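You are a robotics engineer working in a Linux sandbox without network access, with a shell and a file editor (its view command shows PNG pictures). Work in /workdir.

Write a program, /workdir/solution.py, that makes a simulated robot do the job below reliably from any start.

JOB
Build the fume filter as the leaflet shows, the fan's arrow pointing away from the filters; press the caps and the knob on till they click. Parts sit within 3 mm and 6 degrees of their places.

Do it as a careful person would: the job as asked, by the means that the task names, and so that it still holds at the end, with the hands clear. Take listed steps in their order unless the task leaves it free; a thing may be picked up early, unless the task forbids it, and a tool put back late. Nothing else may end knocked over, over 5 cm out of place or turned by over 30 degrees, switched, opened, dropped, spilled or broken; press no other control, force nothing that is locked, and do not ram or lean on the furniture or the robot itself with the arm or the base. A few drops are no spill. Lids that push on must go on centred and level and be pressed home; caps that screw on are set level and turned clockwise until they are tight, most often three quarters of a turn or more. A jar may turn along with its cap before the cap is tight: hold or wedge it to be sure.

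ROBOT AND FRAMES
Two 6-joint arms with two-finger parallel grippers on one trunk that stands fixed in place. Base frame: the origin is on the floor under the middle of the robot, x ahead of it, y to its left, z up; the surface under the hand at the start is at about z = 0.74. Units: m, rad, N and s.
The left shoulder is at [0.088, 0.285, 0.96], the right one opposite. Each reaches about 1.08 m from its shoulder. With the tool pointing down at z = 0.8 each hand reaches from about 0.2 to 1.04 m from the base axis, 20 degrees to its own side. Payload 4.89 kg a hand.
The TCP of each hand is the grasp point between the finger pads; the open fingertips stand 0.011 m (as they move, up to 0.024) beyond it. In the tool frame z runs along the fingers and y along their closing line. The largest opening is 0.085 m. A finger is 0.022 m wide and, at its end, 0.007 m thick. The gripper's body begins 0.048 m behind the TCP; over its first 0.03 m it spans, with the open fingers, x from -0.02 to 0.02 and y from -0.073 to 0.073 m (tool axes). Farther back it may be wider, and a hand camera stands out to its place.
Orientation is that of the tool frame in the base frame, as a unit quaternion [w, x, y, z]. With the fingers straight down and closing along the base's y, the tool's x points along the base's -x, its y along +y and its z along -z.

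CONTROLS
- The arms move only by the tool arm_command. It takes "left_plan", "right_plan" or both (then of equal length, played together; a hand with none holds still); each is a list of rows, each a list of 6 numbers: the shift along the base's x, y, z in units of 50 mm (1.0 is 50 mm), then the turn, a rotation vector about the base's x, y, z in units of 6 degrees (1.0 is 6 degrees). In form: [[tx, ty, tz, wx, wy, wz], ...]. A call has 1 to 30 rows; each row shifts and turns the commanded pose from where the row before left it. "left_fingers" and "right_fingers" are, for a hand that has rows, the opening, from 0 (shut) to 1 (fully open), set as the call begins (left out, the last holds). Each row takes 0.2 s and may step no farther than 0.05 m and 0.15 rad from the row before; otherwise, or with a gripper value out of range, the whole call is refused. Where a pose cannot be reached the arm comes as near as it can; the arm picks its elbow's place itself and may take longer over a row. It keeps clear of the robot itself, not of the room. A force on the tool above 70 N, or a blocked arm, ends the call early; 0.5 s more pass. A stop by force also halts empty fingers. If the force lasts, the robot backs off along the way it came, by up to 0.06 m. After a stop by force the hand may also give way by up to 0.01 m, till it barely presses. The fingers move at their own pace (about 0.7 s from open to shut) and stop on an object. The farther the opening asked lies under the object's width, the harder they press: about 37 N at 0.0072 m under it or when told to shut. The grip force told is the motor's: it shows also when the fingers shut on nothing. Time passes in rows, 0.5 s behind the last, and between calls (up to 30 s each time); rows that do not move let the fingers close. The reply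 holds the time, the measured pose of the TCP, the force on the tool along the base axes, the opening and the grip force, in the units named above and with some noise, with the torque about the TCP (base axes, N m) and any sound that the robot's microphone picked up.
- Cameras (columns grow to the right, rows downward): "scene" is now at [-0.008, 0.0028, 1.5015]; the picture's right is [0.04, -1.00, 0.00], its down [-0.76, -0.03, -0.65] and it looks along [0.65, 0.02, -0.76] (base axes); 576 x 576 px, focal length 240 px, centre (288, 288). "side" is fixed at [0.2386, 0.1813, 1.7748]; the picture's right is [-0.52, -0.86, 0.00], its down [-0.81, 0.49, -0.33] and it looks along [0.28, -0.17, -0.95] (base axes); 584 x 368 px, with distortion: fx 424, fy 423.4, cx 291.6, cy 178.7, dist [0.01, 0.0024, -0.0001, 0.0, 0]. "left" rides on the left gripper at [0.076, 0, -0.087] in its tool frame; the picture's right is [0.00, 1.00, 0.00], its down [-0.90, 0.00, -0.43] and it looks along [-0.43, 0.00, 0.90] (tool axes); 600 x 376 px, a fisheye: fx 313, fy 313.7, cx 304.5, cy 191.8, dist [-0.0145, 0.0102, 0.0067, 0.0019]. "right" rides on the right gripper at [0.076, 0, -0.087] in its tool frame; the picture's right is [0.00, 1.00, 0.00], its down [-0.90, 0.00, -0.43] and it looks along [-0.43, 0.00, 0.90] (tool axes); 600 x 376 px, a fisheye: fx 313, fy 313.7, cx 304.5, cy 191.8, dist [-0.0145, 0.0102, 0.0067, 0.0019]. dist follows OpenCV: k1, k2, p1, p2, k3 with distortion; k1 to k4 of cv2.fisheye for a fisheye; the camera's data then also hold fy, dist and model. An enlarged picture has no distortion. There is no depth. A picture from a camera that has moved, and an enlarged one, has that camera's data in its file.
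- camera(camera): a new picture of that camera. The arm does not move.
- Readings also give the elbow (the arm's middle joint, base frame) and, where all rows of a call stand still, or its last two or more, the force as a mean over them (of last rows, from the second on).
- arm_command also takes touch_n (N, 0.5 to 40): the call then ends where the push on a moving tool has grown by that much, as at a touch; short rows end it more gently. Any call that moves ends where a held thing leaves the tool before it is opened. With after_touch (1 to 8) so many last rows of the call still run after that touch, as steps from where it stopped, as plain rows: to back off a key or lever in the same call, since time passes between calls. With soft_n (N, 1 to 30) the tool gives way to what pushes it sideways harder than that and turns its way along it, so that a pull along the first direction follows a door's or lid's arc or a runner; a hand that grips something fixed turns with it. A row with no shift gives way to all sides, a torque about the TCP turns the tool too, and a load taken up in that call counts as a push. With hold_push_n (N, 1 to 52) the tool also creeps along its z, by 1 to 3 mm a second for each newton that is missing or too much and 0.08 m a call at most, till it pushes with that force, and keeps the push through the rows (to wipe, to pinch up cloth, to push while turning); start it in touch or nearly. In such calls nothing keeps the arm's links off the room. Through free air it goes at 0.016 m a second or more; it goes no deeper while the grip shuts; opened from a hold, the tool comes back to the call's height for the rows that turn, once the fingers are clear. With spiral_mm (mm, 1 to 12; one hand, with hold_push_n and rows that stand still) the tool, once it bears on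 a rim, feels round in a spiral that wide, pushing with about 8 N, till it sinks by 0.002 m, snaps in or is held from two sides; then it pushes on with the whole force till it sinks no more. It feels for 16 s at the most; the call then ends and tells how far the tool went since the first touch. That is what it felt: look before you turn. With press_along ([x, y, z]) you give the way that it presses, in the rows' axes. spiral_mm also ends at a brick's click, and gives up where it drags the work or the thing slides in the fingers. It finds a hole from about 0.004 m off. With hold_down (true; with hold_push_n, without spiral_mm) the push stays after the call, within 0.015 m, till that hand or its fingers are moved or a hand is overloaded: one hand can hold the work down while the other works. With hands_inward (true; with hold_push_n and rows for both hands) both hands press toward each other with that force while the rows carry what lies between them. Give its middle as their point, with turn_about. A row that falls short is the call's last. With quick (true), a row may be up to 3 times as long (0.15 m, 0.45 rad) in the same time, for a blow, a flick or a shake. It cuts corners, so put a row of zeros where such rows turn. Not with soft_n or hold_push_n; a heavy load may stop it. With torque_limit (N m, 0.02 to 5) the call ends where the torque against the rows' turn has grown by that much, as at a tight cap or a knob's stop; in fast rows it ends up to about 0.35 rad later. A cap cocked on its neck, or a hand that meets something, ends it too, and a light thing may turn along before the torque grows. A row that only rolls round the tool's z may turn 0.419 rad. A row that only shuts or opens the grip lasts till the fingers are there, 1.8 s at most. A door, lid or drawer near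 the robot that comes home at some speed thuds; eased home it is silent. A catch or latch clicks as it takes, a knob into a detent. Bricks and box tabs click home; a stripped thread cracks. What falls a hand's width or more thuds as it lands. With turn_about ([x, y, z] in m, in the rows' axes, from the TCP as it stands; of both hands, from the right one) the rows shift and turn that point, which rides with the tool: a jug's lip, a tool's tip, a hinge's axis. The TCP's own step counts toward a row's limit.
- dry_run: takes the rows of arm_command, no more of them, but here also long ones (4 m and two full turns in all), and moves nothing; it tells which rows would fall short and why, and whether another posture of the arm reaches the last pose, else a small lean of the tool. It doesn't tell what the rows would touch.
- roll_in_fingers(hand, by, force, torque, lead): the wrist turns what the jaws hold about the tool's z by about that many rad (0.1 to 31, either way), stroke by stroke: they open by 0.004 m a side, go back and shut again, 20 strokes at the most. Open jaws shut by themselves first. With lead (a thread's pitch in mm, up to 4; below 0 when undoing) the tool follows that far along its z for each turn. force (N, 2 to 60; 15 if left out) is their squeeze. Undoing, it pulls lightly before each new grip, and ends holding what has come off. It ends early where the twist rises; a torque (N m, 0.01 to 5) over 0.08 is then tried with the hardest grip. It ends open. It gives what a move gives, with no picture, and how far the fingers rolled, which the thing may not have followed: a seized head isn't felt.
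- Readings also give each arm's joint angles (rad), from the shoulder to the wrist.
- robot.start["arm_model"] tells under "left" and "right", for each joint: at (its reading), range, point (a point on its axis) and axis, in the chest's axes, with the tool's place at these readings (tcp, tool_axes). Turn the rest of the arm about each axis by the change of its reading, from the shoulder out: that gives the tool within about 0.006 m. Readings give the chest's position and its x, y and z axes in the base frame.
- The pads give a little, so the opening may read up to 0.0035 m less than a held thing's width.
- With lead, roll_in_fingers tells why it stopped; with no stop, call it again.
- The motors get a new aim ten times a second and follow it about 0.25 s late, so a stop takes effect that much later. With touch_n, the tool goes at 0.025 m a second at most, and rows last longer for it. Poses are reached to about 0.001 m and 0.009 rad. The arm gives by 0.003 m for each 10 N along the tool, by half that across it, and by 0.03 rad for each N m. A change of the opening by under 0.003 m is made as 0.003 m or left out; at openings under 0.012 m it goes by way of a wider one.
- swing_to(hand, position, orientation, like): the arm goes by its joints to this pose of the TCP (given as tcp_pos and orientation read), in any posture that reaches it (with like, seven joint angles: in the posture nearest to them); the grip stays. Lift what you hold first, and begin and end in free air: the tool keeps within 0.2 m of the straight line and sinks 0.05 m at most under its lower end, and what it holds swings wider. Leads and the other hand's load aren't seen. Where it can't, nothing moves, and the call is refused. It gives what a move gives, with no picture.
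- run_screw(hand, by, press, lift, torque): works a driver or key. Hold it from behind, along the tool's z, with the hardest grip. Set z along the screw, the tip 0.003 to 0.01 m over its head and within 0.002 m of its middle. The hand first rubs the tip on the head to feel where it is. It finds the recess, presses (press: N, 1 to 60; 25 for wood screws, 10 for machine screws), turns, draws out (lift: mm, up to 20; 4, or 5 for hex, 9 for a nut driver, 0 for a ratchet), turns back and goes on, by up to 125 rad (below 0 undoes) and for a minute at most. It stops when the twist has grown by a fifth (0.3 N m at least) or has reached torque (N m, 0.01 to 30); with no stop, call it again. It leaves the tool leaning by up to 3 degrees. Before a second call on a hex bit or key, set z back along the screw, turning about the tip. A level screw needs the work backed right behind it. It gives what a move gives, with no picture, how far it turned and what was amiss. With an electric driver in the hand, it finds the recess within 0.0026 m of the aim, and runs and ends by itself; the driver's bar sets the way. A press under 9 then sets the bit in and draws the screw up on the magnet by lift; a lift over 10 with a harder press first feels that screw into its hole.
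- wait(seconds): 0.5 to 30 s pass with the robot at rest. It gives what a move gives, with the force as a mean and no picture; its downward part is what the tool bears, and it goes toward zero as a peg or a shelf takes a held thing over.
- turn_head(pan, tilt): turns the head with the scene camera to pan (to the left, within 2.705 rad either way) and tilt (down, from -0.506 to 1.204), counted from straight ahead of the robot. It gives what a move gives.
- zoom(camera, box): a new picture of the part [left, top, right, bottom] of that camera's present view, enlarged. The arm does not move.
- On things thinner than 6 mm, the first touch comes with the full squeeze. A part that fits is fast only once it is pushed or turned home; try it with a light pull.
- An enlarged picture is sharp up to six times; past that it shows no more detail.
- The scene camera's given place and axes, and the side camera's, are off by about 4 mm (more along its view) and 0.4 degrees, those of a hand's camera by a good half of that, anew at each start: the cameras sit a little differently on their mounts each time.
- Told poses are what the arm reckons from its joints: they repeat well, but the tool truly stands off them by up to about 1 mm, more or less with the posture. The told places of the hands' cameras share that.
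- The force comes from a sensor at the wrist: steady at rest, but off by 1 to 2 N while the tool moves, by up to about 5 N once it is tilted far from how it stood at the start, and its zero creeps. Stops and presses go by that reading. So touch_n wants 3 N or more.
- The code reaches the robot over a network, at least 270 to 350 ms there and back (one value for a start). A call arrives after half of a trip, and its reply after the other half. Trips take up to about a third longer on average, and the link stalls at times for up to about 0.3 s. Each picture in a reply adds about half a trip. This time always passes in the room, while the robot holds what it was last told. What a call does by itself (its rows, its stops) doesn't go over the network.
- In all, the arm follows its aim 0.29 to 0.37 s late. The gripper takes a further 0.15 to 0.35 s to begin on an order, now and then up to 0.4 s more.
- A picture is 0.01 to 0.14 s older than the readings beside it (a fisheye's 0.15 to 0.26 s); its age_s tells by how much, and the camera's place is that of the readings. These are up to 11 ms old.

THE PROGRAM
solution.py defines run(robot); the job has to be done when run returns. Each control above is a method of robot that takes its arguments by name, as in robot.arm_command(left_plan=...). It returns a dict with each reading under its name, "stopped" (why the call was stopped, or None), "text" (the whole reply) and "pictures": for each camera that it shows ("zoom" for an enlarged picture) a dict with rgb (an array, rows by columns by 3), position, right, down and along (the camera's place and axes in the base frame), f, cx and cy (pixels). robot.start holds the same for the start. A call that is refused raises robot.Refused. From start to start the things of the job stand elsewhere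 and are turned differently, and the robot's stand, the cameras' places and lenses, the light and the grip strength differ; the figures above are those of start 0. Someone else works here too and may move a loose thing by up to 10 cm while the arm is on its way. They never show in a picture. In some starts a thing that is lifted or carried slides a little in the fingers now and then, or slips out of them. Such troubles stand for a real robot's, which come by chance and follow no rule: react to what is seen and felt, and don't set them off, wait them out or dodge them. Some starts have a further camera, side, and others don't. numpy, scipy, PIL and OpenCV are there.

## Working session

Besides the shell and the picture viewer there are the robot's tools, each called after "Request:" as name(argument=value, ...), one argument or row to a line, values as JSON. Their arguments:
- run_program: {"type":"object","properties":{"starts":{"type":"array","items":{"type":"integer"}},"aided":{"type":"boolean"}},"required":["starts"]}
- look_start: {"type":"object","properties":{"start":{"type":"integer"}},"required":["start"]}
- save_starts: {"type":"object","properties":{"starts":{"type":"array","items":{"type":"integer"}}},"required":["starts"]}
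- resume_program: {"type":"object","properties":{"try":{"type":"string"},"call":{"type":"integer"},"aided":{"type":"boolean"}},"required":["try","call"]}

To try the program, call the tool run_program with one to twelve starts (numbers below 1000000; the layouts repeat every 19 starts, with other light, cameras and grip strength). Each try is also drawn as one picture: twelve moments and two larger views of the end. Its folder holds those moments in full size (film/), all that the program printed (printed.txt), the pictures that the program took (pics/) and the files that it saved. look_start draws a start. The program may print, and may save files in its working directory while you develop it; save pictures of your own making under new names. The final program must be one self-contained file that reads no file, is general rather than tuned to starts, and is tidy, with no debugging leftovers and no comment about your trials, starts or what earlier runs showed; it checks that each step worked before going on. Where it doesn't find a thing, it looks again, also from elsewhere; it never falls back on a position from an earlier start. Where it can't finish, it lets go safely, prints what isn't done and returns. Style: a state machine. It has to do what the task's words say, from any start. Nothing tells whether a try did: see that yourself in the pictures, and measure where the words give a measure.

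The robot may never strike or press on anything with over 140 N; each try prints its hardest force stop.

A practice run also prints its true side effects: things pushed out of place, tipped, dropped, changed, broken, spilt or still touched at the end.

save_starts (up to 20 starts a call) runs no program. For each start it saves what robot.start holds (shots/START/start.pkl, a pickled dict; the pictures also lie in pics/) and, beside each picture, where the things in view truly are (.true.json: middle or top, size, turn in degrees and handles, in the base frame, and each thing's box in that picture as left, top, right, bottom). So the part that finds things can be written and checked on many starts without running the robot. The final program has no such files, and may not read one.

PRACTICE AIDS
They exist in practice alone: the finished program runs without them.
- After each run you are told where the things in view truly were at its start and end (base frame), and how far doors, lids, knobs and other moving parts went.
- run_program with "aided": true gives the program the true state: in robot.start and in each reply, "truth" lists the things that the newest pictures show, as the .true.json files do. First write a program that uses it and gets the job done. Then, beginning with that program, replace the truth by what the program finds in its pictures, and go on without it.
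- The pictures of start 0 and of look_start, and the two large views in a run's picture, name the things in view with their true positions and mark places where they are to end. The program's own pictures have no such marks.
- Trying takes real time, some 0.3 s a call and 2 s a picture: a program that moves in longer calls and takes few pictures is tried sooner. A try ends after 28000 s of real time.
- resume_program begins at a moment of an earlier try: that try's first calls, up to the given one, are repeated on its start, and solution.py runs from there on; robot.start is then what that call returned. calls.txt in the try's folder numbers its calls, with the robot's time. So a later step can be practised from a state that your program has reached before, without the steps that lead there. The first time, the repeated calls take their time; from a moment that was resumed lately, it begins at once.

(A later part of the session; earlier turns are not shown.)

```bash
cd /workdir && cat dev/src/20_vision.py; cat dev/sum.py; cat dev/build.py
```

```text
# ---------------------------------------------------------------- pictures

class Camera:
    """What has been learnt about a camera: the correction of its mounting and the gains of its colours."""
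    correction, gain = np.eye(4), np.ones(3)


def camera_pose(data):
    u, _, v = np.linalg.svd(np.array([data["right"], data["down"], data["along"]]).T)
    return pose(data["position"], u @ v)


def square_around(pixels, width, height):
    """A square zoom box around the pixels, inside the picture."""
    pixels = np.clip(pixels, 0, [width, height])
    low, high = pixels.min(0), pixels.max(0)
    side = int(np.clip((high - low).max() + 10, 60, height))
    left, top = np.clip((low + high - side) / 2, 0, [width - side, height - side]).astype(int).tolist()
    return [left, top, left + side, top + side]


def chroma(rgb):
    log = np.log(rgb + 10)
    return log[..., 0] - log[..., 1], log[..., 1] - log[..., 2]


def greenness(rgb):
    u, v = chroma(rgb)
    return 0.7 * v - u


def unlike_glass(rgb):
    """How far colours are from the pale blue-green with which a window veils what is behind it."""
    u, v = chroma(rgb)
    return np.sqrt((u + 0.12) ** 2 + (v + 0.03) ** 2 + (0.15 * np.log((rgb.max(-1) + 10) / 180)) ** 2)


class Picture:
    """An enlarged (pinhole) picture, its camera, and the boxes of the gripper that stands in it."""

    def __init__(self, data, camera, blockers):
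        rgb = (data["rgb"] * camera.gain).astype(np.float32)
        self.rgb = np.where(data["rgb"] > 253, rgb.max(-1, keepdims=True), rgb)
        self.told, self.camera, self.blockers = camera_pose(data), camera, blockers
        self.f, self.centre = data["f"], np.array([data["cx"], data["cy"]]) - 0.5
        small = cv2.resize(self.rgb, (60, 60), interpolation=cv2.INTER_AREA)
        wood = small[self.likeness(small, "wood") > 0.3]
        self.green = np.percentile(greenness(wood), 40) if len(wood) > 100 else 0.02

    @property
    def pose(self):
        return self.told @ self.camera.correction

    def project(self, points):
        local = apply(inverse(self.pose), points)
        return self.f * local[..., :2] / np.maximum(local[..., 2:], 1e-3) + self.centre

    def holds(self, pixels, border=3):
        return ((pixels > border) & (pixels < np.array(self.rgb.shape[1::-1]) - 1 - border)).all(-1)

    def shows(self, points, others=()):
        seen = self.holds(self.project(points), 8)
        seen[seen] = ~hidden(points[seen], self.pose[:3, 3], self.blockers + list(others), 1 * MM)
        return seen

    def sample(self, pixels):
        return cv2.remap(self.rgb, pixels.astype(np.float32), None, cv2.INTER_LINEAR, borderMode=cv2.BORDER_REPLICATE)

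    def likeness(self, rgb, colour):
        """From 0 to 1, how well pixels have a colour. Glass is known by being greener than the wood."""
        u0, v0, tolerance, darkest, brightest = COLOURS[colour]
        (u, v), level = chroma(rgb), np.maximum(np.maximum(rgb[..., 0], rgb[..., 1]), rgb[..., 2])
        off = ((u - u0) ** 2 + (v - v0) ** 2) / tolerance ** 2
        like = np.clip(np.minimum(level - darkest, brightest - level) / 30 + 0.5, 0, 1) / (1 + off * off)
        return like * np.clip((greenness(rgb) - self.green - 0.015) / 0.045, 0, 1) if colour == "glass" else like

    def matches(self, rgb, colours):
        """The likeness of each row of pixels to its own colour, given by number."""
        like = np.zeros(rgb.shape[:-1])
        for i in np.unique(colours):
            like[colours == i] = self.likeness(rgb[colours == i], list(COLOURS)[int(i)])
        return like

    def flattened(self, origin, step, size, others):
        """The picture laid on a level grid that begins at origin, and where on the grid it has a free view."""
        C, side = self.pose, len(self.rgb)
        K = np.array([[self.f, 0, self.centre[0]], [0, self.f, self.centre[1]], [0, 0, 1]])
        H = K @ C[:3, :3].T @ np.c_[step * X, step * Y, origin - C[:3, 3]]
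        grid = np.mgrid[3:side:6, 3:side:6][::-1].reshape(2, -1).T
        rays = unit(np.c_[grid, np.ones(len(grid))] @ np.linalg.inv(K).T @ C[:3, :3].T)
        points = C[:3, 3] + rays * (origin[2] - C[2, 3]) / np.minimum(rays[:, 2:], -0.1)
        free = ~hidden(points, C[:3, 3], self.blockers + list(others), 0) & (rays[:, 2] < -0.35)
        free = cv2.resize(free.reshape(side // 6, -1).astype(np.float32), (side, side))
        rgb, free = (cv2.warpPerspective(layer, H, size, flags=cv2.INTER_LINEAR | cv2.WARP_INVERSE_MAP)
                     for layer in (self.rgb, free))
        return rgb, cv2.erode(free, np.ones((3, 3))) > 0.9


def outline(shape, T, picture, others=()):
    """The edges of a shape that the picture should show: points, half lengths, outward directions, which are rims."""
    R, eye, edges = T[:3, :3], picture.pose[:3, 3], shape.edges
    points, along, face, other = apply(T, edges[:, :3]), edges[:, 3:6] @ R.T, edges[:, 6:9] @ R.T, edges[:, 9:12] @ R.T
    ray = unit(points - eye)
    a, b = -(face * ray).sum(1), -(other * ray).sum(1)
    out = unit(np.cross(along, ray))
    out *= np.where((out * (other - 0.01 * face)).sum(1) < 0, -1, 1)[:, None]
    points, marked = points + edges[:, 12:13] * out, edges[:, 13] != 0
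    keep = np.where(marked, a > 0.1, (a * b < 0) | (edges[:, 12] == 0) & (np.minimum(a, b) > 0.12))
    keep &= np.abs((unit(along) * ray).sum(1)) < 0.985
    keep[keep] = picture.shows(points[keep], others)
    keep[keep] = ~hidden(points[keep], eye, placed(T, shape.boxes), -0.3 * MM)
    return points[keep], along[keep], out[keep], ((a * b < 0) & ~marked)[keep], keep


CHANNELS = np.array([[0.33, 0.34, 0.33], [0.8, -0.8, 0], [0.5, 0.5, -1.0]], np.float32).T


def probe(shape, T, picture, others, doubt):
    """Cuts across a shape's expected edges as far as its pose is in doubt.

    For each cut: how a step of the pose and of the camera moves it, the offsets (px) and weights
    of the clearest edges found on it, and the picture's scale there.
    """
    points, along, out, rim, keep = outline(shape, T, picture, others)
    if not len(points):
        return np.zeros((0, 12)), np.zeros((0, 6)), np.zeros((0, 6)), np.zeros(0)
    pixels, C = picture.project(points), picture.pose
    tangent = picture.project(points + along) - pixels
    normal = unit(tangent)[:, ::-1] * [1, -1]
    normal *= np.sign(((picture.project(points + MM * out) - pixels) * normal).sum(1))[:, None]
    local = apply(inverse(C), points)
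    scale = picture.f / local[:, 2]
    pull = np.c_[normal, -(normal * local[:, :2]).sum(1) / local[:, 2]] * scale[:, None]
    J = np.c_[pull @ C[:3, :3].T, np.cross(points - T[:3, 3], pull @ C[:3, :3].T), -pull, -np.cross(local, pull)]
    half = int(min(2.5 * np.linalg.norm(J[:, :6] @ doubt, axis=1).max(), 90)) + 7
    cut = pixels[:, None] + np.arange(-half, half + 1)[:, None] * normal[:, None]
    rgb = sum(picture.sample(cut + s * tangent[:, None]) for s in np.linspace(-1, 1, 5)) / 5
    light = (rgb / 255) ** 2.2
    slope = gaussian_filter1d(light @ CHANNELS, 1.2, axis=1, order=1)
    strength = np.linalg.norm(slope, axis=2)
    a, b, c = strength[:, :-2], strength[:, 1:-1], strength[:, 2:]
    contrast = strength / (gaussian_filter1d(light.mean(2), 2.0, axis=1) + 0.01) ** 0.8
    contrast *= (slope[..., 0] * shape.edges[keep, 13:14] >= 0) * picture.holds(cut)
    contrast = contrast[:, 1:-1] * (b > a) * (b >= c)
    like = np.pad(picture.matches(gaussian_filter1d(rgb, 1.0, axis=1), shape.edges[keep, 14]), ((0, 0), (3, 3)), "edge")
    leaving = 0.2 + np.maximum(like[:, :-8] - like[:, 8:], 0) * rim[:, None]
    offsets = np.arange(1 - half, half) + np.clip(0.5 * (a - c) / np.minimum(a - 2 * b + c, -1e-9), -0.5, 0.5)
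    merit = contrast ** 0.3 * leaving ** 0.6
    best = np.argsort(-merit / (1 + 0.3 * np.abs(offsets) / half), axis=1)[:, :6]
    weights = (1 - 1 / (1 + (contrast / 0.025) ** 2)) * merit / (merit.max(1, keepdims=True) + 1e-9)
    return J, np.take_along_axis(offsets, best, 1), np.take_along_axis(weights, best, 1), scale


def joined(cuts):
    return [np.concatenate(column) for column in zip(*cuts)]


def search(cuts, doubt):
    """The step within the doubt that puts the most cuts on edges, found by narrowing random draws."""
    J, offsets, weights, _ = (column[::len(cuts[0]) // 500 + 1] for column in cuts)
    J, rng, grid = J[:, :6] @ doubt, np.random.default_rng(0), np.arange(-100, 100.1, 0.5)
    draws = rng.normal(size=(2500, 6)) * 1.2
    for shrink in (0.35, 0.2, 0.12, 0.07, 0.04):
        width = np.hypot(0.8, shrink * np.linalg.norm(J, axis=1))[:, None, None]
        table = (weights[..., None] / (1 + ((grid - offsets[..., None]) / width) ** 2) ** 2).max(1)
        places = np.clip(2 * draws @ J.T + 200.5, 0, 400).astype(int)
        score = table[np.arange(len(J)), places].mean(1) - 0.003 * (draws ** 2).sum(1)
        best = draws[np.argsort(-score)[:40]]
        draws = np.vstack([best, np.repeat(best, 25, axis=0) + rng.normal(size=(1000, 6)) * shrink])
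    return doubt @ best[0]


def solve(cuts, expected, width, stiffness, gone):
    """Robust least squares for the step that puts the cuts on their edges; gives it and how well each cut agrees."""
    J, offsets, weights, scale = cuts
    J, rows = J[:, :len(gone)], np.arange(len(J))
    for _ in range(4):
        agree = weights / (1 + ((offsets - expected[:, None]) / np.hypot(1.2, width * scale)[:, None]) ** 2) ** 2
        best = agree.argmax(1)
        w = agree[rows, best] / np.hypot(0.8, 0.3 * MM * scale) ** 2
        step = np.linalg.solve(J.T @ (J * w[:, None]) + stiffness, J.T @ (w * offsets[rows, best]) - stiffness @ gone)
        expected = J @ step
    return step, agree[rows, best]


def fit(shape, start, pictures, spread, others=(), axes=np.eye(3)):
    """Moves a shape till its edges lie on those of the pictures; gives its pose and the share of edges borne out.

    spread tells how far the start may be off: three shifts in mm and three turns in degrees, along the axes.
    """
    doubt = np.kron(np.eye(2), axes) * np.r_[np.array(spread[:3]) * MM, np.radians(spread[3:])]
    stiffness, T = np.linalg.inv(doubt @ doubt.T), start
    for share, width in ((1, None), (0.3, None), (0.1, 0.8), (0.05, 0.5), (0.02, 0.4)):
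        cuts = joined([probe(shape, T, picture, others, doubt * share) for picture in pictures])
        if len(cuts[0]) < 6:
            return start, 0.0
        if width is None:
            T = nudged(T, search(cuts, doubt * share))
        else:
            step, agree = solve(cuts, np.zeros(len(cuts[0])), width * MM, stiffness, difference(T, start))
            T = nudged(T, step)
    return T, float(agree.mean())


def balance(camera, pictures, T):
    """Takes out the camera's colour cast, and some of its exposure, by the black base at T."""
    points = apply(T, [(x * MM, y * MM, PLATE * MM) for x in range(-88, 89, 8) for y in range(-60, 61, 8)])
    rgb = np.median(np.vstack([picture.sample(picture.project(points)[None])[0][picture.shows(points)] for picture in pictures]), 0)
    camera.gain = camera.gain * np.clip(rgb[1], 54, 72) * np.array([0.985, 1, 1.03]) / rgb


def calibrate(camera, pictures, T, doubt):
    """Fits the camera's mounting together with the base's pose, which is known within doubt (mm, degrees)."""
    seen = [fit(BASE, T, [picture], (5, 5, 3, 0.3, 0.3, 1.5)) for picture in pictures]
    sigma = np.r_[np.array(doubt[:3]) * MM, np.radians(doubt[3:]), [3 * MM] * 3, [0.006] * 3]
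    kept = [(picture, own) for picture, (own, support) in zip(pictures, seen) if support > 0.3]
    for width in (1.0, 0.6, 0.4, 0.4) if kept else ():
        cuts = [probe(BASE, own, picture, (), np.zeros((6, 6))) for picture, own in kept]
        ahead = np.concatenate([cut[0][:, :6] @ difference(own, T) for cut, (_, own) in zip(cuts, kept)])
        cuts = joined(cuts)
        cuts[1] += ahead[:, None]
        gone = np.r_[np.zeros(6), difference(camera.correction, np.eye(4))]
        step, _ = solve(cuts, ahead, width * MM, np.diag(sigma ** -2.0), gone)
        T, camera.correction = nudged(T, step[:6]), camera.correction @ nudged(np.eye(4), step[6:])
        kept = [(picture, T) for picture, _ in kept]
    return T, len(kept)


"""sum.py RUN [v]: one line per step (v), or only what was unusual"""
import sys,glob,re
V=len(sys.argv)>2
for d in sorted(glob.glob(f'/workdir/runs/{sys.argv[1]}*')):
    out=[];cur=None;state='';odd=set();tot=''
    try: lines=open(d+'/log.txt').read().split('\n')
    except: continue
    steps={}
    for l in lines:
        m=re.match(r'(\w+) \[(\d+) ?(.*?)\] #(\d+) (\d+)s cpu (\d+) ?(.*)',l)
        if m:
            st,k,name,n,t,cpu,ex=m.groups(); tot=f'{k} built #{n} {t}s cpu{cpu}'
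            if k!=cur: cur=k; out=steps[k]=[f"{k} {name.split()[-1] if name else ''} #{n}:"]; first=True
            if st=='approach':
                e=ex.split(); out.append(f"{e[0][0]}{e[6]}"+('' if e[4]=='True' else 'H' if e[4]=='Hand' else e[4].upper() if e[4] in('Drag','Push') else '>')+('' if name in ex or ' of ' not in ex else '('+e[8]+')'))
                if not first: odd.add(k)
                first=False
            elif st in('choose','inspect','grip','align','check','insert','get_ready','set_down','finish') or st=='find_base' and n=='0': pass
            elif st=='carry':
                if ex: out.append('MISS'+ex[6:]); odd.add(k)
            elif st=='release': out.append('h'+ex[7:])
            else: out.append(st.upper()+'#'+n+(re.sub(r'\s+',' ',ex) if st=='recover' else '')); odd.add(k)
            state=st
        elif l.startswith('    merit='):
            out.append('a'+l[11:])
            if float(l[10:])<.62: odd.add(cur)
        elif l.startswith('    fit#') and 'assembly' not in l:
            q=float(re.search(r'q=([\d.]+)',l).group(1)); v=[float(x) for x in l[l.index('[')+1:l.index(']')].replace('-',' -').split()]
            if state=='check' and 's=0.6' in l:
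                out.append(f'c{q:.2f}'.replace('0.','.')+(str([round(x,1) for x in v]).replace(' ','') if V else '')); base=q
                if q<.66: odd.add(cur)
            elif state=='check' and q>base+.06: out.append(f'HIGH{q:.2f}'); odd.add(cur)
            elif 's=0.6' in l: base=q; drop=0
            elif 's=4' in l and state!='inspect':
                if q>max(base+.06,.45):
                    if max(abs(v[0]),abs(v[2]+drop))>2 or abs(v[4])>1.5: out.append(f'slid({base:.2f}>{q:.2f} x{v[0]:.0f} z{v[2]+drop:.0f} r{v[4]:.0f})'); odd.add(cur)
                    base=q
                drop+=7
        elif 'heard' in l:
            s=l[l.index('heard'):][7:20].strip(); out.append(s)
            if s!='snap': odd.add(cur)
        elif l.startswith('Traceback'): out.append('CRASH'); odd.add(cur)
        if 'hardest press' in l: out.append('BUMP'+l.split()[0]+' '+l.split('far:')[-1]); odd.add(cur)
    print(d.split('/')[-1],tot)
    for k,o in steps.items():
        if V or k in odd: print('  ',' '.join(o))
"""build.py [final] [stop=N] [draw=0] [resume=RUNDIR:CALL]"""
import sys,glob,pickle,zlib,base64
o=dict(a.split('=') if '=' in a else (a,1) for a in sys.argv[1:])
s=''.join(open(f).read() for f in sorted(glob.glob('/workdir/dev/src/[0-7]*.py')))
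if 'final' not in o:
    res=''
    if 'resume' in o:
        d,n=o['resume'].split(':'); d=glob.glob(f'/workdir/runs/{d}*')[0]
        snap=pickle.load(open(f'{d}/snap{int(n):04d}.pkl','rb')); first=pickle.load(open(sorted(glob.glob(d+'/snap*.pkl'))[0],'rb'))
        snap['arms']=[(a[0],a[1],{k:v for k,v in f[2].items() if k!='rgb'},a[3],a[4]) for a,f in zip(snap['arms'],first['arms'])]
        res=base64.b64encode(zlib.compress(pickle.dumps(snap))).decode()
    s+=f"\nDROP, STOP_AFTER, DRAW, RESUME = {o.get('drop',0)}, {o.get('stop',99)}, {o.get('draw',1)}, {res!r}\n"+open('/workdir/dev/src/90_debug.py').read()
compile(s,'solution.py','exec'); open('/workdir/solution.py','w').write(s); print(len(s.splitlines()),'lines')
```

```bash
cd /workdir && cat dev/src/25_search.py
```

```text
# ---------------------------------------------------------------- finding things

SEEN, SURE = 0.45, 0.6
# Parts whose edges are faint score lower than the others by about this factor.
FAINT = {WINDOW: 0.8, CAP: 0.85, KNOB: 0.7}


def upper_face(shape, R):
    """For a shape that rests turned by R: the height of its upper face and the edges around that face."""
    edges = np.array(turned(shape.edges, R))
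    swap = edges[:, 11] > 0.9
    edges[swap, 6:12] = edges[swap][:, [9, 10, 11, 6, 7, 8]]
    edges = edges[edges[:, 8] > 0.9]
    edges[:, :3] += edges[:, 12:13] * (edges[:, 6:9] + edges[:, 9:12])
    top = np.median(edges[:, 2])
    edges = edges[np.abs(edges[:, 2] - top) < 9 * MM]
    edges[:, 9:12] = level(edges[:, 9:12])
    return top, edges, edges[:, :3] - (0.9 if shape is POST else 2.2) * MM * edges[:, 9:12]


def tint(shape, T, pictures, others=()):
    """How well the pictures show a shape's colours: on its upper face or, for glass and round parts, within its outline."""
    values = []
    for picture in pictures:
        if shape is WINDOW or not shape.folds:
            points, along, out, rim, _ = outline(shape, T, picture, others)
            if not rim.any():
                continue
            inside, outside = (sum(picture.sample(picture.project(points + side * d * MM * out + s * along)[None])[0]
                                   for d in (1.5, 3) for s in (-1, 0, 1))[rim] / 6 for side in (-1, 1))
            if shape is WINDOW:
                values += list(1.5 * np.clip((unlike_glass(outside) - unlike_glass(inside)) / 0.04, -1, 1))
            else:
                values += list(picture.likeness(inside, shape.colour) * (1 - 0.5 * picture.likeness(outside, shape.colour)))
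        else:
            R = upended(upper_axis(T))
            _, edges, spots = upper_face(shape, R)
            spots = apply(T, spots @ R)
            rgb = picture.sample(picture.project(spots)[None])[0]
            values += list(picture.matches(rgb, edges[:, 14])[picture.shows(spots, others)])
    return max(float(np.mean(values)), 0.0) if len(values) > 5 else 0.0


def marked(shape, T, pictures, others=()):
    """How well the spots that tell a shape's way round have their colours; None where none is in view."""
    points, faces, values = apply(T, shape.marks[:, :3]), shape.marks[:, 3:6] @ T[:3, :3].T, []
    for picture in pictures if len(points) else ():
        seen = picture.shows(points, others) & ((unit(picture.pose[:3, 3] - points) * faces).sum(1) > 0.3)
        values += list(picture.matches(picture.sample(picture.project(points)[None])[0], shape.marks[:, 6])[seen])
    return float(np.mean(values)) if values else None


def bored(shape, T, pictures, others):
    """How well a round part shows a dark bore in its lower end and none in its upper; None where neither end is in view."""
    values, around = [], np.array([X, -X, Y, -Y])
    for picture, end in itertools.product(pictures, (1, -1)):
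        spots = apply(T, np.vstack([around * MM, around * 0.65 * shape.half[0]]) + end * shape.half[2] * Z)
        if picture.shows(spots, others).all() and end * unit(picture.pose[:3, 3] - spots[0]) @ T[:3, 2] > 0.3:
            light = picture.sample(picture.project(spots)[None])[0].mean(1) + 10
            dark = np.clip((0.92 - light[:4].min() / np.median(light[4:])) / 0.15, 0, 1)
            values.append(dark if end < 0 else 1 - dark)
    return float(np.mean(values)) if values else None


def views_of(shape, T, pictures, others):
    """In how many of the pictures a shape would be in free view; a part of it counts in part."""
    points = corners(placed(T, [(B, 0.7 * half) for B, half in shape.boxes]))
    return sum(picture.shows(points, others).mean() for picture in pictures)


def sight(shape, start, pictures, spread, others):
    """Fits a shape near a pose; gives the pose and how convincing it is (SEEN and more for a part that is there)."""
    T, support = fit(shape, start, pictures, spread, others)
    spots = (marked if shape.folds else bored)(shape, T, pictures, others)
    colours = min(tint(shape, T, pictures, others) / 0.8, 1) * (1 if spots is None else min(0.2 + spots, 1))
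    shown = min(views_of(shape, T, pictures, others) / min(0.5 * len(pictures), 1.6), 1)
    faint = 0.8 if shape is POST and abs(T[2, 2]) < 0.7 else FAINT.get(shape, 1)
    return T, support * colours * shown / faint


def likely_places(shape, R, floor, pictures, low, high, others=(), count=6):
    """The poses on a floor, turned by R and any yaw, where the pictures best show a shape's upper face."""
    top, edges, spots = upper_face(shape, R)
    middle = floor + np.abs(R[2]) @ shape.half
    step = (2.5 if np.ptp(spots[:, :2], axis=0).prod() > 0.01 or shape is LEAFLET else 1.25) * MM
    radius = np.linalg.norm(spots[:, :2], axis=1).max() + 6 * step
    origin, size = np.r_[np.array(low) - radius, middle + top], tuple(((np.subtract(high, low) + 2 * radius) / step).astype(int))
    colours = np.unique(edges[:, 14]).astype(int)
    layers, views = np.zeros((size[1], size[0], 2 + len(colours)), np.float32), np.full(size[::-1], 0.01, np.float32)
    for picture in pictures:
        rgb, free = picture.flattened(origin, step, size, others)
        if not free.any():
            continue
        x, y, width, height = cv2.boundingRect(free.astype(np.uint8))
        part = np.s_[y:y + height, x:x + width]
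        log = cv2.GaussianBlur(np.log(rgb[part] + 25) @ (CHANNELS * np.float32([1, 2, 2])), (0, 0), 0.7)
        gx, gy = cv2.Sobel(log, -1, 1, 0, scale=1 / 8), cv2.Sobel(log, -1, 0, 1, scale=1 / 8)
        xx, yy, xy = (cv2.transform(product, np.ones((1, 3))) for product in (gx * gx, gy * gy, gx * gy))
        energy = xx + yy + 0.03 ** 2
        smooth = cv2.GaussianBlur(rgb[part], (0, 0), 0.6)
        found = [(xx - yy) / energy, 2 * xy / energy] + [picture.likeness(smooth, list(COLOURS)[i]) for i in colours]
        layers[part] += np.dstack(found) * free[part][..., None]
        views[part] += free[part]
    layers /= views[..., None]
    own = layers[..., 2 + list(colours).index(list(COLOURS).index(shape.colour))]
    span = int(np.ptp(spots[:, :2], axis=0).min() / step) + 3
    seeds = cv2.blur(own ** 2, (span, span)) > 0.08
    rim = int(radius / step) + 1
    seeds[:rim], seeds[-rim:], seeds[:, :rim], seeds[:, -rim:] = False, False, False, False
    seeds = np.flatnonzero(seeds)
    if not len(seeds):
        return []
    edges, spots = edges[::len(edges) // 70 + 1], spots[::len(edges) // 70 + 1]
    layer, flat = 2 + np.searchsorted(colours, edges[:, 14]), layers.reshape(-1, layers.shape[2])
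    folds = shape.folds if abs(R[2, 2]) > 0.9 else 2 if shape.reversible else 1
    yaws = np.arange(-np.pi / folds, np.pi / folds, 2.2 * step / radius) if folds else [0.0]
    scores = np.zeros((len(yaws), len(seeds)))
    for k, yaw in enumerate(yaws):
        on, inside, outside = (np.round(points @ turn(yaw * Z).T / step).astype(int) @ [1, size[0], 0]
                               for points in (edges[:, :3], spots, edges[:, :3] + 2.5 * step * edges[:, 9:12]))
        hopeful = np.flatnonzero(flat[seeds[:, None] + inside[::6], layer[::6]].mean(1) > 0.3)
        angle, places = 2 * (np.arctan2(edges[:, 10], edges[:, 9]) + yaw), seeds[hopeful, None]
        sharp = np.maximum(flat[places + on, 0] * np.cos(angle) + flat[places + on, 1] * np.sin(angle), 0)
        scores[k, hopeful] = (np.sqrt(sharp) * flat[places + inside, layer] * (1 - 0.7 * flat[places + outside, layer] ** 2)).mean(1)
    points = origin + np.c_[seeds % size[0], seeds // size[0], 0 * seeds] * step - top * Z
    best, which, poses = scores.max(0), scores.argmax(0), []
    while len(poses) < count and best.max() > 0.1:
        i = best.argmax()
        poses.append((best[i], pose(points[i], turn(yaws[which[i]] * Z) @ R)))
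        best[np.linalg.norm(points - points[i], axis=1) < max(radius / 2, 12 * MM)] = 0
    return poses


class Sketch:
    """A picture's edges, as straight segments and as a map for each direction, and how far it sees before known things."""
    BINS = 12

    def __init__(self, picture, others):
        self.picture, self.eye, self.side = picture, picture.pose[:3, 3], len(picture.rgb)
        light = cv2.GaussianBlur((picture.rgb / 255) ** 2.2, (0, 0), 1.1)
        gx, gy = (cv2.Sobel(light @ CHANNELS, -1, dx, 1 - dx, scale=1 / 8) for dx in (1, 0))
        xx, yy, xy = (cv2.GaussianBlur(product.sum(2), (0, 0), 0.6) for product in (gx * gx, gy * gy, gx * gy))
        contrast, angle = np.sqrt(xx + yy) / (light.mean(2) + 0.01) ** 0.8, np.arctan2(2 * xy, xx - yy) / 2
        pixels, normal = np.mgrid[:self.side, :self.side][::-1].transpose(1, 2, 0), np.dstack([np.cos(angle), np.sin(angle)])
        beside = [cv2.remap(contrast, (pixels + s * normal).astype(np.float32), None, cv2.INTER_LINEAR) for s in (-1, 1)]
        weight = (contrast >= np.maximum(*beside)) * (1 - 1 / (1 + (contrast / 0.025) ** 2))
        self.depth = entry(self.eye, self.rays(pixels[2::4, 2::4].reshape(-1, 2)), picture.blockers + list(others), 1 * MM)
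        self.maps, segments = [], []
        for k in range(self.BINS):
            own = (weight * (np.cos(2 * (angle - k * np.pi / self.BINS)) > 0.88)).astype(np.float32)
            spread = np.maximum.reduce([cv2.dilate(own, np.ones((n, n))) * share for n, share in ((3, 1), (5, 0.75), (7, 0.45), (11, 0.2))])
            self.maps.append(spread - 0.5 * cv2.blur(spread, (25, 25)))
            _, labels, stats, _ = cv2.connectedComponentsWithStats((own > 0.2).astype(np.uint8))
            for i in 1 + np.flatnonzero(stats[1:, 4] > 25):
                x, y, width, height, _ = stats[i]
                points = np.argwhere(labels[y:y + height, x:x + width] == i)[:, ::-1] + [x, y]
                along = np.linalg.svd(points - points.mean(0), full_matrices=False)[2][0]
                reach = (points - points.mean(0)) @ along
                segments.append(points.mean(0) + np.outer([reach.min(), reach.max()], along))
        self.maps, self.segments = np.array(self.maps), self.rays(np.reshape(segments, (-1, 2))).reshape(-1, 2, 3)

    def rays(self, pixels):
        return unit(np.c_[(pixels - self.picture.centre) / self.picture.f, np.ones(len(pixels))] @ self.picture.pose[:3, :3].T)

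    def read(self, points, along):
        """How clear an edge there is at each point in the given direction, and which of the points are in view."""
        pixels = self.picture.project(points)
        dx, dy = (self.picture.project(points + along) - pixels).T
        x, y = np.clip(pixels + 0.5, 0, self.side - 1).astype(int).T
        seen = self.picture.holds(pixels) & (np.linalg.norm(points - self.eye, axis=1) < self.depth[y // 4 * (self.side // 4) + x // 4])
        return self.maps[np.round(np.arctan2(dx, -dy) / np.pi * self.BINS).astype(int) % self.BINS, y, x] * seen, seen

    def rate(self, edges, places, turns):
        """For many poses of a box at once, how well its edges lie on those of the picture."""
        eyes = np.einsum("ni,nij->nj", self.eye - places, turns)
        facing = [eyes @ edges[:, i:i + 3].T > (edges[:, :3] * edges[:, i:i + 3]).sum(1) for i in (6, 9)]
        n, m = np.nonzero(facing[0] | facing[1])
        points, along = (np.einsum("nij,nj->ni", turns[n], edges[m, i:i + 3]) for i in (0, 3))
        clear, seen = self.read(places[n] + points, along)
        return np.bincount(n, clear, len(places)) / (np.bincount(n, 0.3 + 0.7 * seen, len(places)) + 1e-9)


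def strange_lines(sketches, low, high):
    """The ends of straight edges in space that all pictures agree on and that belong to no known thing, table or tray."""
    found = []
    for a, b in itertools.permutations(sketches, 2):
        planes = unit(np.cross(b.segments[:, 0], b.segments[:, 1]))
        depths = (planes @ (b.eye - a.eye))[:, None] / (np.einsum("sei,ti->ste", a.segments, planes) + 1e-12)
        ends = (a.eye + a.segments[:, None] * depths[..., None]).reshape(-1, 2, 3)
        heights, length = ends[..., 2] - TABLE_Z, np.linalg.norm(ends[:, 0] - ends[:, 1], axis=1)
        keep = (ends[..., :2] > low).all((1, 2)) & (ends[..., :2] < high).all((1, 2)) & (length > 0.02) & (length < 0.2)
        keep &= (heights.min(1) > -2 * MM) & (heights.max(1) > 3 * MM) & (heights.max(1) < 0.2) & (np.abs(heights - TRAY).max(1) > 2 * MM)
        found.append(ends[keep])
    ends = np.vstack(found)
    along = np.repeat(ends[:, 1] - ends[:, 0], 12, axis=0)
    points = np.repeat(ends[:, 0], 12, axis=0) + along * np.tile(np.linspace(0.05, 0.95, 12), len(ends))[:, None]
    clear = np.sort([sketch.read(points, 0.05 * along)[0].reshape(-1, 12).mean(1) for sketch in sketches], axis=0)
    score, lines = np.maximum(clear, 0.1).prod(0) * np.linalg.norm(along[::12], axis=1) ** 0.7, []
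    while len(lines) < 70 and score.max(initial=0) > 0:
        lines.append(ends[score.argmax()])
        way = unit(lines[-1][1] - lines[-1][0])
        score[np.linalg.norm(np.cross(ends - lines[-1][0], way), axis=2).max(1) < 4 * MM] = 0
    return lines


def tumbled(shape, sketches, lines, count):
    """Rough poses of a box-like shape that lies any way at all: hung by one of its edges on each line and swung around it."""
    centre, half = shape.boxes[0][0][:3, 3], np.abs(corners(shape.boxes[:1 + (shape is not LID)]) - shape.boxes[0][0][:3, 3]).max(0)
    edges, rng = slab_shape("", 2 * half / MM, shape.colour).edges, np.random.default_rng(0)
    edges = edges[np.linalg.norm(edges[:, 3:6], axis=1) > 2 * MM]
    edges = edges[np.linspace(0, len(edges) - 1, 40).astype(int)]

    def best(places, turns, keep):
        above = places[:, 2] - np.abs(turns[:, 2]) @ half > TABLE_Z - 3 * MM
        score = np.full(len(places), -1.0)
        score[above] = sum(sketch.rate(edges, places[above], turns[above]) for sketch in sketches) / len(sketches)
        order = np.argsort(-score)[:keep]
        return score[order], places[order], turns[order]

    found = []
    for a, b in lines:
        way, length, places, turns = unit(b - a), np.linalg.norm(b - a), [], []
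        for axis in [axis for axis in AXES if abs(axis @ half) > max(0.02, length / 2 - 0.005)]:
            swung = turn(np.outer(np.radians(np.arange(0, 360, 4)), way)) @ turn(swing(axis, way))
            room = abs(axis @ half) - length / 2
            for slide in np.linspace(-room, room, min(int(abs(room) / 0.004) + 1, 5)):
                places.append((a + b) / 2 + slide * way - swung @ (half * (axis == 0)))
                turns.append(swung)
        if places:
            found.append(best(np.vstack(places), np.vstack(turns), 3))
    poses = []
    for score, places, turns in sorted(found, key=lambda draws: -draws[0][0])[:4 * count]:
        for size in (4 * MM, 2.5 * MM, 1.5 * MM, 1 * MM):
            copies, jolt = np.arange(300) % len(places), rng.normal(size=(300, 6)) * size * (np.arange(300) >= len(places))[:, None]
            score, places, turns = best(places[copies] + jolt[:, :3] * 0.6, turn(jolt[:, 3:] * 0.6 / half.max()) @ turns[copies], 10)
        poses.append((score[0], pose(places[0] - turns[0] @ centre, turns[0])))
    poses.sort(key=lambda found: -found[0])
    return [(s, T) for i, (s, T) in enumerate(poses) if all(np.linalg.norm(T[:3, 3] - K[:3, 3]) > 3 * MM for _, K in poses[:i])][:count]


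@dataclass(eq=False)
class Part:
    """A loose part, how convincingly it was seen, and the hand that last looked at it closely."""
    shape: Shape
    pose: np.ndarray
    merit: float
    inspector: object = None

    @property
    def boxes(self):
        return placed(self.pose, self.shape.boxes)


def bottom(shape, T):
    up = np.abs(T[2, :3])
    return T[2, 3] - (up if shape.folds else np.array([np.hypot(up[0], up[1]), 0, up[2]])) @ shape.half


def core(shape, T):
    """Points a little inside a shape's surface."""
    return apply(T, skin([(B, half - 2.4 * MM) for B, half in shape.boxes], 4 * MM))


def unrolled(T):
    """The pose of a lying part, rolled about its z till one of its sides is on top."""
    return T @ pose(R=turn(wrap(4 * heading(T[2, :3])) / 4 * Z)) if abs(T[2, 2]) < 0.7 else T


def rested(shape, T):
    """The pose made exactly level on the table or a tray, where it is nearly so."""
    T = T if shape.folds else unrolled(T)
    lean = swing(T[:3, :3] @ upper_axis(T), Z)
    flat = pose(T[:3, 3], turn(lean) @ T[:3, :3])
    sink = min((floor - bottom(shape, flat) for floor in (TABLE_Z, TABLE_Z + TRAY)), key=abs)
    return shifted(flat, sink * Z) if np.linalg.norm(lean) < np.radians(3) and abs(sink) < 5.5 * MM else T


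def find_leaflet(picture, middle):
    """The boxes of the leaflet that stands behind a point, if there is one."""
    found = likely_places(LEAFLET, np.eye(3), TABLE_Z, [picture], middle + [0.08, -0.18], middle + [0.3, 0.18], count=1)
    return [b for _, T in found for b in placed(T, LEAFLET.boxes)]


def find_tray(pictures, area, others):
    """The boxes of the tray that lies near a point, if there is one."""
    starts = [pose(area + [x, y, TRAY / 2]) for x in (-0.11, -0.06, -0.01, 0.04) for y in (-0.04, 0, 0.04)]
    T, support = max((fit(BOARD, T, pictures, (20, 20, 0.1, 0.02, 0.02, 4), others) for T in starts), key=lambda found: found[1])
    return placed(pose(np.r_[T[:2, 3], TABLE_Z + TRAY / 2], T[:3, :3]), BOARD.boxes) * (support > 0.42)


def find_clutter(picture, T, trays, others):
    """Points on top of the trays' rails and pins around a place: what looks grey near its top, and grey or dark at its foot."""
    step, count = 1.5 * MM, 130
    points = np.c_[(np.mgrid[:count, :count][::-1].reshape(2, -1).T - count / 2) * step + T[:2, 3], np.full(count ** 2, RAIL_TOP)]
    found = on_tray = hidden(points - 0.05 * Z, T[:3, 3] + 100 * Z, trays, -4 * MM).reshape(count, count)
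    for below, dark in ((11.5 * MM, 0.72), (3.5 * MM, 0)):
        rgb, free = picture.flattened(points[0] - below * Z, step, (count, count), others)
        warmth, free = sum(chroma(rgb)), free & on_tray
        if not free.any():
            return points[:0]
        found = found & free & ((warmth < np.median(warmth[free]) - 0.13) | (rgb[..., 0] < dark * np.median(rgb[free, 0])))
    return points[found.ravel()]


class Survey:
    """A search of some pictures on floors, each a height and two corners; the first is the largest.

    accept(shape, pose, slack) tells whether a part can be somewhere.
    """

    def __init__(self, pictures, floors, accept):
        self.pictures, self.floors, self.accept = pictures, floors, accept

    def resting(self, shape, up, count, others):
        """Rough poses of a shape that rests with one of its axes up. A round part shows as a spot however it lies."""
        for floor, low, high in self.floors:
            R = upended(up) if shape.folds else np.eye(3)
            for score, T in likely_places(shape, R, floor, self.pictures, low, high, others, count):
                if not shape.folds:
                    for yaw in np.radians(np.arange(0, 360, 30)) if up[0] else [0]:
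                        yield pose(np.r_[T[:2, 3], floor + abs(up @ shape.half)], turn(yaw * Z) @ upended(up))
                elif score > 0.22:
                    yield T

    def fallen(self, shape, others):
        """Rough poses of a box-like shape that lies any way at all."""
        sketches = [Sketch(picture, others) for picture in self.pictures]
        turns = ([k * np.pi / 8 * Z for k in range(4)] if shape is POST else [0 * Z] if shape.reversible else
                 [0 * Z, np.pi * X, np.pi * Y, np.pi * Z])
        for _, T in tumbled(shape, sketches, strange_lines(sketches, *self.floors[0][1:]), 10 if shape is POST else 5):
            centre = pose(shape.boxes[0][0][:3, 3])
            yield from (T @ centre @ pose(R=turn(vector)) @ inverse(centre) for vector in turns)

    def find(self, shape, count, others, thorough, needed):
        """Up to count parts of one shape, or one doubtful one if it is needed. The likelier ways to lie are tried first."""
        ups = [Z] if shape is LID else [Z, -Z, X] if not shape.folds else [Z, X, Y] if shape.reversible else AXES
        lean = 6 if thorough else 1
        ways = [(self.resting(shape, up, 14 if shape is WINDOW else count + 5, others),
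                 (3, 3, 4, 5, 5, 4) if shape.folds else (3, 3, 2.5, lean, lean, 12 if up[0] else 0.1)) for up in ups]
        if shape.folds and thorough:
            ways.append((self.fallen(shape, others), (3, 3, 3, 6, 6, 6) if shape is POST else (2, 2, 2, 3, 3, 3)))
        sightings, kept, sure = [], [], 0.8 if thorough else SURE
        for starts, spread in ways:
            for start in starts:
                if self.accept(shape, start, 3 * MM) and not any(merit > sure and near(start, T, 0.012, np.pi) for T, merit in kept):
                    sightings.append(sight(shape, start, self.pictures, spread, others))
            kept = []
            for T, merit in sorted(sightings, key=lambda sighting: -sighting[1]):
                if (merit > SEEN * (0.7 if needed and not kept else 1) and self.accept(shape, T, 0)
                        and all(distance(core(shape, T), placed(K, shape.boxes)) > 0 for K, _ in kept)):
                    kept.append((T, merit))
            if sum(merit > sure for _, merit in kept) >= count:
                break
        return [Part(shape, rested(shape, T), merit) for T, merit in kept[:count]]
```

```bash
cd /workdir && grep -n "20 knob" runs/023_start206/log.txt | head -3; awk '/\[20 knob/{f=1} f' runs/023_start206/log.txt | cut -c1-220 | head -90
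```

```text
(no output)
```

```bash
cd /workdir && awk '/\[20 knob/{f=1} f' runs/020_start188/log.txt | cut -c1-220 | head -90; ls runs/020_start188 | grep -v -e fit -e snap
```

```text
calls.txt
film
film.png
log.txt
pics
printed.txt
solution.py
```

```bash
cd /workdir && awk '/ knob\] /{f=1} f' runs/023_start206/log.txt | cut -c1-200 | head -70; echo ------; awk '/ knob\] /{f=1} f' runs/020_start188/log.txt | cut -c1-200 | head -70; cat runs/023_start206/printed.txt
```

```text
choose [18 knob] #630 1543s cpu 157 
inspect [18 knob] #630 1543s cpu 158 
    #631 1548s l 12r fingers=1.0 [ 545.4  294.6  905.2] F [-1.6 -0.4  1.1] o 85.3  
    fit#632 knob s=4 q=0.57 [-0.29 -0.32 -0.17  0.2  -0.45  0.  ]
    merit=0.81
    fit#632 knob s=4 q=0.59 [-0.44 -0.33 -0.33  0.09 -0.72 -0.  ]
    merit=0.17
approach [18 knob] #632 1548s cpu 159 left cost 1.1 final True tilt 10 of knob way [0.263, -0.34] at [ 520.  294.  758.    0.   -0. -120.]
    #633 1554s l 15r fingers=0.38 [ 521.6  296.8  869.9] F [-0.2 -0.2  0.6] o 32.3  
    settled 0 [ 0.37  0.31 -0.1 ] [ 0.2   0.06  0.21]
    #634 1560s l 25r touch_n=5 [ 521.1  296.9  777.2] F [-0.2 -0.1 -0.4] o 32.3  
grip [18 knob] #634 1560s cpu 159 
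    #635 1562s l 5r fingers=0.0 [ 521.2  296.9  777.4] F [ 0.2 -0.7 -0.2] o 22.1  
    #636 1564s l 1r  [ 521.2  296.9  777.4] F [ 0.1 -0.7  0.1] o 22.1  
    #637 1566s l 6r  [ 521.7  297.   816.7] F [-0.3 -0.3  0.5] o 22.1  
carry [18 knob] #637 1566s cpu 159 
    #638 1572s l 27r  [783.1 -49.6 903.8] F [ 0.2 -0.3  1.1] o 22.1  
    fit#640 assembly s=6 q=0.88 [-0.57  0.14  0.3  -0.01  0.01 -0.08]
    fit#640 knob s=0.6 q=0.33 [-0.71 -0.53 -0.42 -0.01 -0.06 -0.  ]
    fit#640 knob s=4 q=0.58 [-1.46 -1.59 -0.44 -0.19 -0.02 -0.02]
    fit#640 knob s=4 q=0.55 [-0.83 -1.5  -6.49 -0.18  0.05 -0.02]
    fit#640 knob s=4 q=0.35 [-2.79 -0.45 -9.77 -0.03  2.77 -0.  ]
align [18 knob] #640 1572s cpu 159 
    #641 1576s l 6r  [783.9 -48.  829.6] F [ 0.4 -0.5  1.5] o 22.1  
    fit#643 assembly s=1.5 q=0.84 [-0.19  0.07 -0.02 -0.01  0.    0.01]
    fit#643 knob s=0.6 q=0.63 [ 0.41 -0.32  0.16 -0.09 -0.   -0.01]
    fit#643 knob s=4 q=0.64 [ 0.97 -0.37 -0.7  -0.08  0.1  -0.01]
    fit#643 knob s=4 q=0.64 [ 1.4  -0.32 -6.41 -0.1   0.05 -0.01]
    fit#643 knob s=4 q=0.62 [  2.32  -0.36 -12.81  -0.07   0.37  -0.01]
    INJECT align 4
    after inject o 0.0
recover [18 knob] #646 1576s cpu 159 height 21.3 at [782. -46. 792.  -0.  -0.  97.]
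    #647 1586s l 5r fingers=0.3 [784.3 -47.9 811.6] F [-0.3 -0.8  1.3] o 24.8  
    #648 1587s l 1r  [784.3 -47.9 811.5] F [-0.5 -0.6  1. ] o 24.8  
    #649 1589s l 5r  [784.3 -47.8 841.4] F [-0.1 -0.7  1. ] o 24.8  
check [18 knob] #649 1589s cpu 159 
    #650 1591s l 8r  [782.5 -50.  900.7] F [ 0.4 -0.8  1.1] o 24.8  
    #651 1594s l 5r fingers=1.0 [782.5 -50.  900.7] F [ 0.6 -1.2  0.9] o 85.3  
    #652 1596s l 1r  [782.5 -50.  900.7] F [ 0.2 -1.   1.2] o 85.3  
    fit#653 assembly s=2 q=0.93 [-0.02  0.17 -0.1   0.    0.    0.03]
    fit#653 knob s=0.6 q=0.53 [ 0.18 -0.2   0.06  0.02 -0.05 -0.01]
    fit#653 knob s=1 q=0.53 [ 0.01  0.55 -0.89 -0.02 -0.29 -0.31]
press [18 knob] #653 1596s cpu 159 
    #654 1600s l 8r fingers=0.0 [782.9 -49.6 817.1] F [ 0.1 -0.8  1.2] o 0.0  
    #655 1603s l 9r touch_n=8 [783.1 -50.1 804.7] F [-0.6 -1.3  7.1] o 0.0  
    #656 1606s l 10r _push_n=45 s_along=[ 0  0 -1] [783.1 -51.1 803.4] F [-10.4   5.1  44.6] o 0.0  
    #657 1608s l 5r  [783.  -50.2 810. ] F [-0.6 -0.5  1.4] o 0.0  
check [18 knob] #657 1608s cpu 159 
    #658 1611s l 9r  [782.1 -48.4 900.7] F [-0.4  0.1  0.1] o 0.0  
    #659 1614s l 5r fingers=1.0 [782.1 -48.4 900.7] F [-0.3 -0.3  0. ] o 85.3  
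    #660 1615s l 1r  [782.1 -48.4 900.7] F [-0.2 -0.5  0.2] o 85.3  
    fit#661 assembly s=2 q=0.93 [ 0.17 -0.17 -0.01 -0.    0.    0.01]
    fit#661 knob s=0.6 q=0.54 [ 0.01 -0.23  0.07  0.02 -0.06  0.  ]
    fit#661 knob s=1 q=0.57 [-0.16  0.53 -1.18 -0.05 -0.27 -0.25]
choose [19 ] #661 1615s cpu 159 
finish [19 ] #661 1615s cpu 159 
    #662 1621s l 22r  [  350.3   454.9  1170.2] F [ 0.5 -0.2  0.1] o 85.3  
------
choose [18 knob] #605 1516s cpu 184 
    #606 1522s l 19r  [  350.    486.9  1170.4] F [-0.1 -1.3  0.1] o 19.1  
inspect [18 knob] #606 1522s cpu 184 
    #607 1527s r 20r fingers=1.0 [ 540.3  183.6  905. ] F [-0.7  0.1  1.1] o 85.3  
    fit#608 knob s=4 q=0.73 [-1.68  0.38  0.27 -0.66  0.37 -0.09]
    merit=0.95
    fit#608 knob s=4 q=0.61 [-2.19 -0.12 -0.23 -0.84  0.84  0.33]
    merit=0.13
approach [18 knob] #608 1527s cpu 185 right cost 0.7 final True tilt 10 of knob way [0.218, -0.249] at [ 557.  202.  758.   -0.   -0. -135.]
    #609 1531s r 7r fingers=0.38 [ 554.8  200.6  869.6] F [ 0.2  0.2  0.9] o 32.8  
    settled 0 [ 0.07  0.5  -0.4 ] [-0.07 -0.22  0.07]
    #610 1537s r 25r touch_n=5 [ 554.5  200.4  776.7] F [-0.1 -0.2  1. ] o 32.8  
grip [18 knob] #610 1537s cpu 185 
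    #611 1539s r 5r fingers=0.0 [ 554.5  200.4  776.9] F [-0.5 -0.3  1.1] o 22.0  
    #612 1540s r 1r  [ 554.6  200.4  776.9] F [-0.4 -0.3  1.1] o 22.0  
    #613 1542s r 6r  [ 554.7  200.4  817.7] F [ 0.6 -0.5  0.2] o 22.0  
carry [18 knob] #613 1542s cpu 185 
    #614 1546s r 15r  [773.6 -49.4 902.1] F [-0.7  0.5  0.5] o 22.0  
    fit#616 assembly s=6 q=0.62 [-2.95  1.93  0.07 -0.01 -0.02  0.26]
    fit#616 knob s=0.6 q=0.58 [-1.15  0.54 -0.92  0.04 -0.4  -0.  ]
    fit#616 knob s=4 q=0.74 [-0.6   0.52 -2.04  0.06 -2.33 -0.01]
    fit#616 knob s=4 q=0.74 [-1.94  0.52 -8.78  0.07 -2.34 -0.01]
    fit#616 knob s=4 q=0.31 [-0.51  0.16  4.69 -0.02  2.    0.  ]
align [18 knob] #616 1546s cpu 185 
    #617 1550s r 6r  [771.6 -47.2 827.3] F [-0.1  0.3  0.5] o 22.0  
    fit#619 assembly s=1.5 q=0.74 [ 0.44  0.21  0.24 -0.    0.   -0.21]
    fit#619 knob s=0.6 q=0.76 [ 0.14  0.07  0.07  0.01 -0.05 -0.  ]
    fit#619 knob s=4 q=0.75 [ 0.12  0.06  0.08  0.01 -0.17 -0.  ]
    fit#619 knob s=4 q=0.76 [-0.91  0.08 -6.72  0.03 -0.15 -0.  ]
    fit#619 knob s=4 q=0.30 [ 1.42 -0.32  5.69  0.01  4.65 -0.  ]
    #620 1553s r 5r  [772.2 -47.4 809.2] F [ 0.  -0.6  0.3] o 22.0  
    #621 1555s r 7r  [771.5 -46.3 809.2] F [-0.3  0.2  0.8] o 22.0  
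    #622 1557s r 7r  [771.5 -47.6 809.5] F [-0.5 -0.3  0.9] o 22.0  
    #623 1560s r 7r  [772.  -47.  808.7] F [-0.6  0.3  0.1] o 22.0  
    settled 3 [ 0.19  0.05 -0.58] [ 0.06 -0.2  -0.04]
insert [18 knob] #623 1560s cpu 185 height 20.9
    #624 1563s r 17r touch_n=6 [772.  -47.  795.7] F [-0.4  0.2  1.1] o 22.0 stopped in row 13 (right hand): TOUCH;  the row's line, as far along as the tool got 
    #625 1566s r 10r _push_n=35 s_along=[ 0  0 -1] [772.3 -46.3 785.1] F [-9.1 -1.1 34.1] o 22.0  
release [18 knob] #625 1566s cpu 185 height -2.7
    #626 1569s r 5r fingers=0.3 [772.4 -46.2 785.1] F [-0.8 -0.2  0.7] o 24.9  
    #627 1570s r 1r  [772.3 -46.2 785.1] F [-0.5 -0.1  0.6] o 24.9  
    #628 1572s r 5r  [771.7 -47.4 797.5] F [-0.3 -0.1  0.3] o 24.9  
check [18 knob] #628 1572s cpu 186 
    #629 1575s r 9r  [771.  -47.  901.1] F [-0.4 -0.2  0.4] o 24.9  
    #630 1578s r 5r fingers=1.0 [771.6 -47.  901.3] F [-0.6  0.2  0.4] o 85.3  
    #631 1579s r 1r  [771.6 -47.  901.3] F [-0.6  0.2  0.3] o 85.3  
    fit#632 assembly s=2 q=0.72 [-0.55 -0.47  0.28 -0.   -0.01  0.27]
    fit#632 knob s=0.6 q=0.65 [ 0.4   0.46  0.09 -0.13  0.03  0.  ]
    fit#632 knob s=1 q=0.67 [ 0.11 -0.18 -3.17 -0.15  0.21  0.32]
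press [18 knob] #632 1579s cpu 186 
    #633 1583s r 8r fingers=0.0 [770.9 -48.3 816.4] F [-0.6  0.2  0.8] o 0.0  
    #634 1586s r 9r touch_n=8 [770.8 -48.6 805. ] F [-0.7 -1.7  6.7] o 0.0  
    #635 1589s r 10r _push_n=45 s_along=[ 0  0 -1] [771.2 -49.3 803.4] F [-12.7  -6.1  45.9] o 0.0  
    #636 1591s r 5r  [771.4 -48.1 810. ] F [-1.2  0.4 -0.7] o 0.0  
check [18 knob] #636 1591s cpu 186 
    #637 1593s r 9r  [770.5 -48.5 900.5] F [-0.8 -0.3  0.1] o 0.0  
    #638 1596s r 5r fingers=1.0 [770.5 -48.5 900.5] F [-0.7 -0.2 -0.2] o 85.3  
    #639 1597s r 1r  [770.5 -48.5 900.5] F [-0.9 -0.1 -0.2] o 85.3  
    fit#640 assembly s=2 q=0.73 [ 0.04  0.17  0.19 -0.   -0.01  0.04]
    fit#640 knob s=0.6 q=0.68 [ 0.31  0.68  0.13 -0.09  0.    0.01]
    fit#640 knob s=1 q=0.69 [ 0.    0.06 -3.35 -0.18  0.17  0.27]
choose [19 ] #640 1597s cpu 186 
finish [19 ] #640 1597s cpu 186 
    #641 1602s r 19r  [ 349.8 -352.9 1170.1] F [ 0.7  0.2  0.5] o 85.3  
The fume filter is built.
end t=1621 calls=662 pics=157 cpu=159
```

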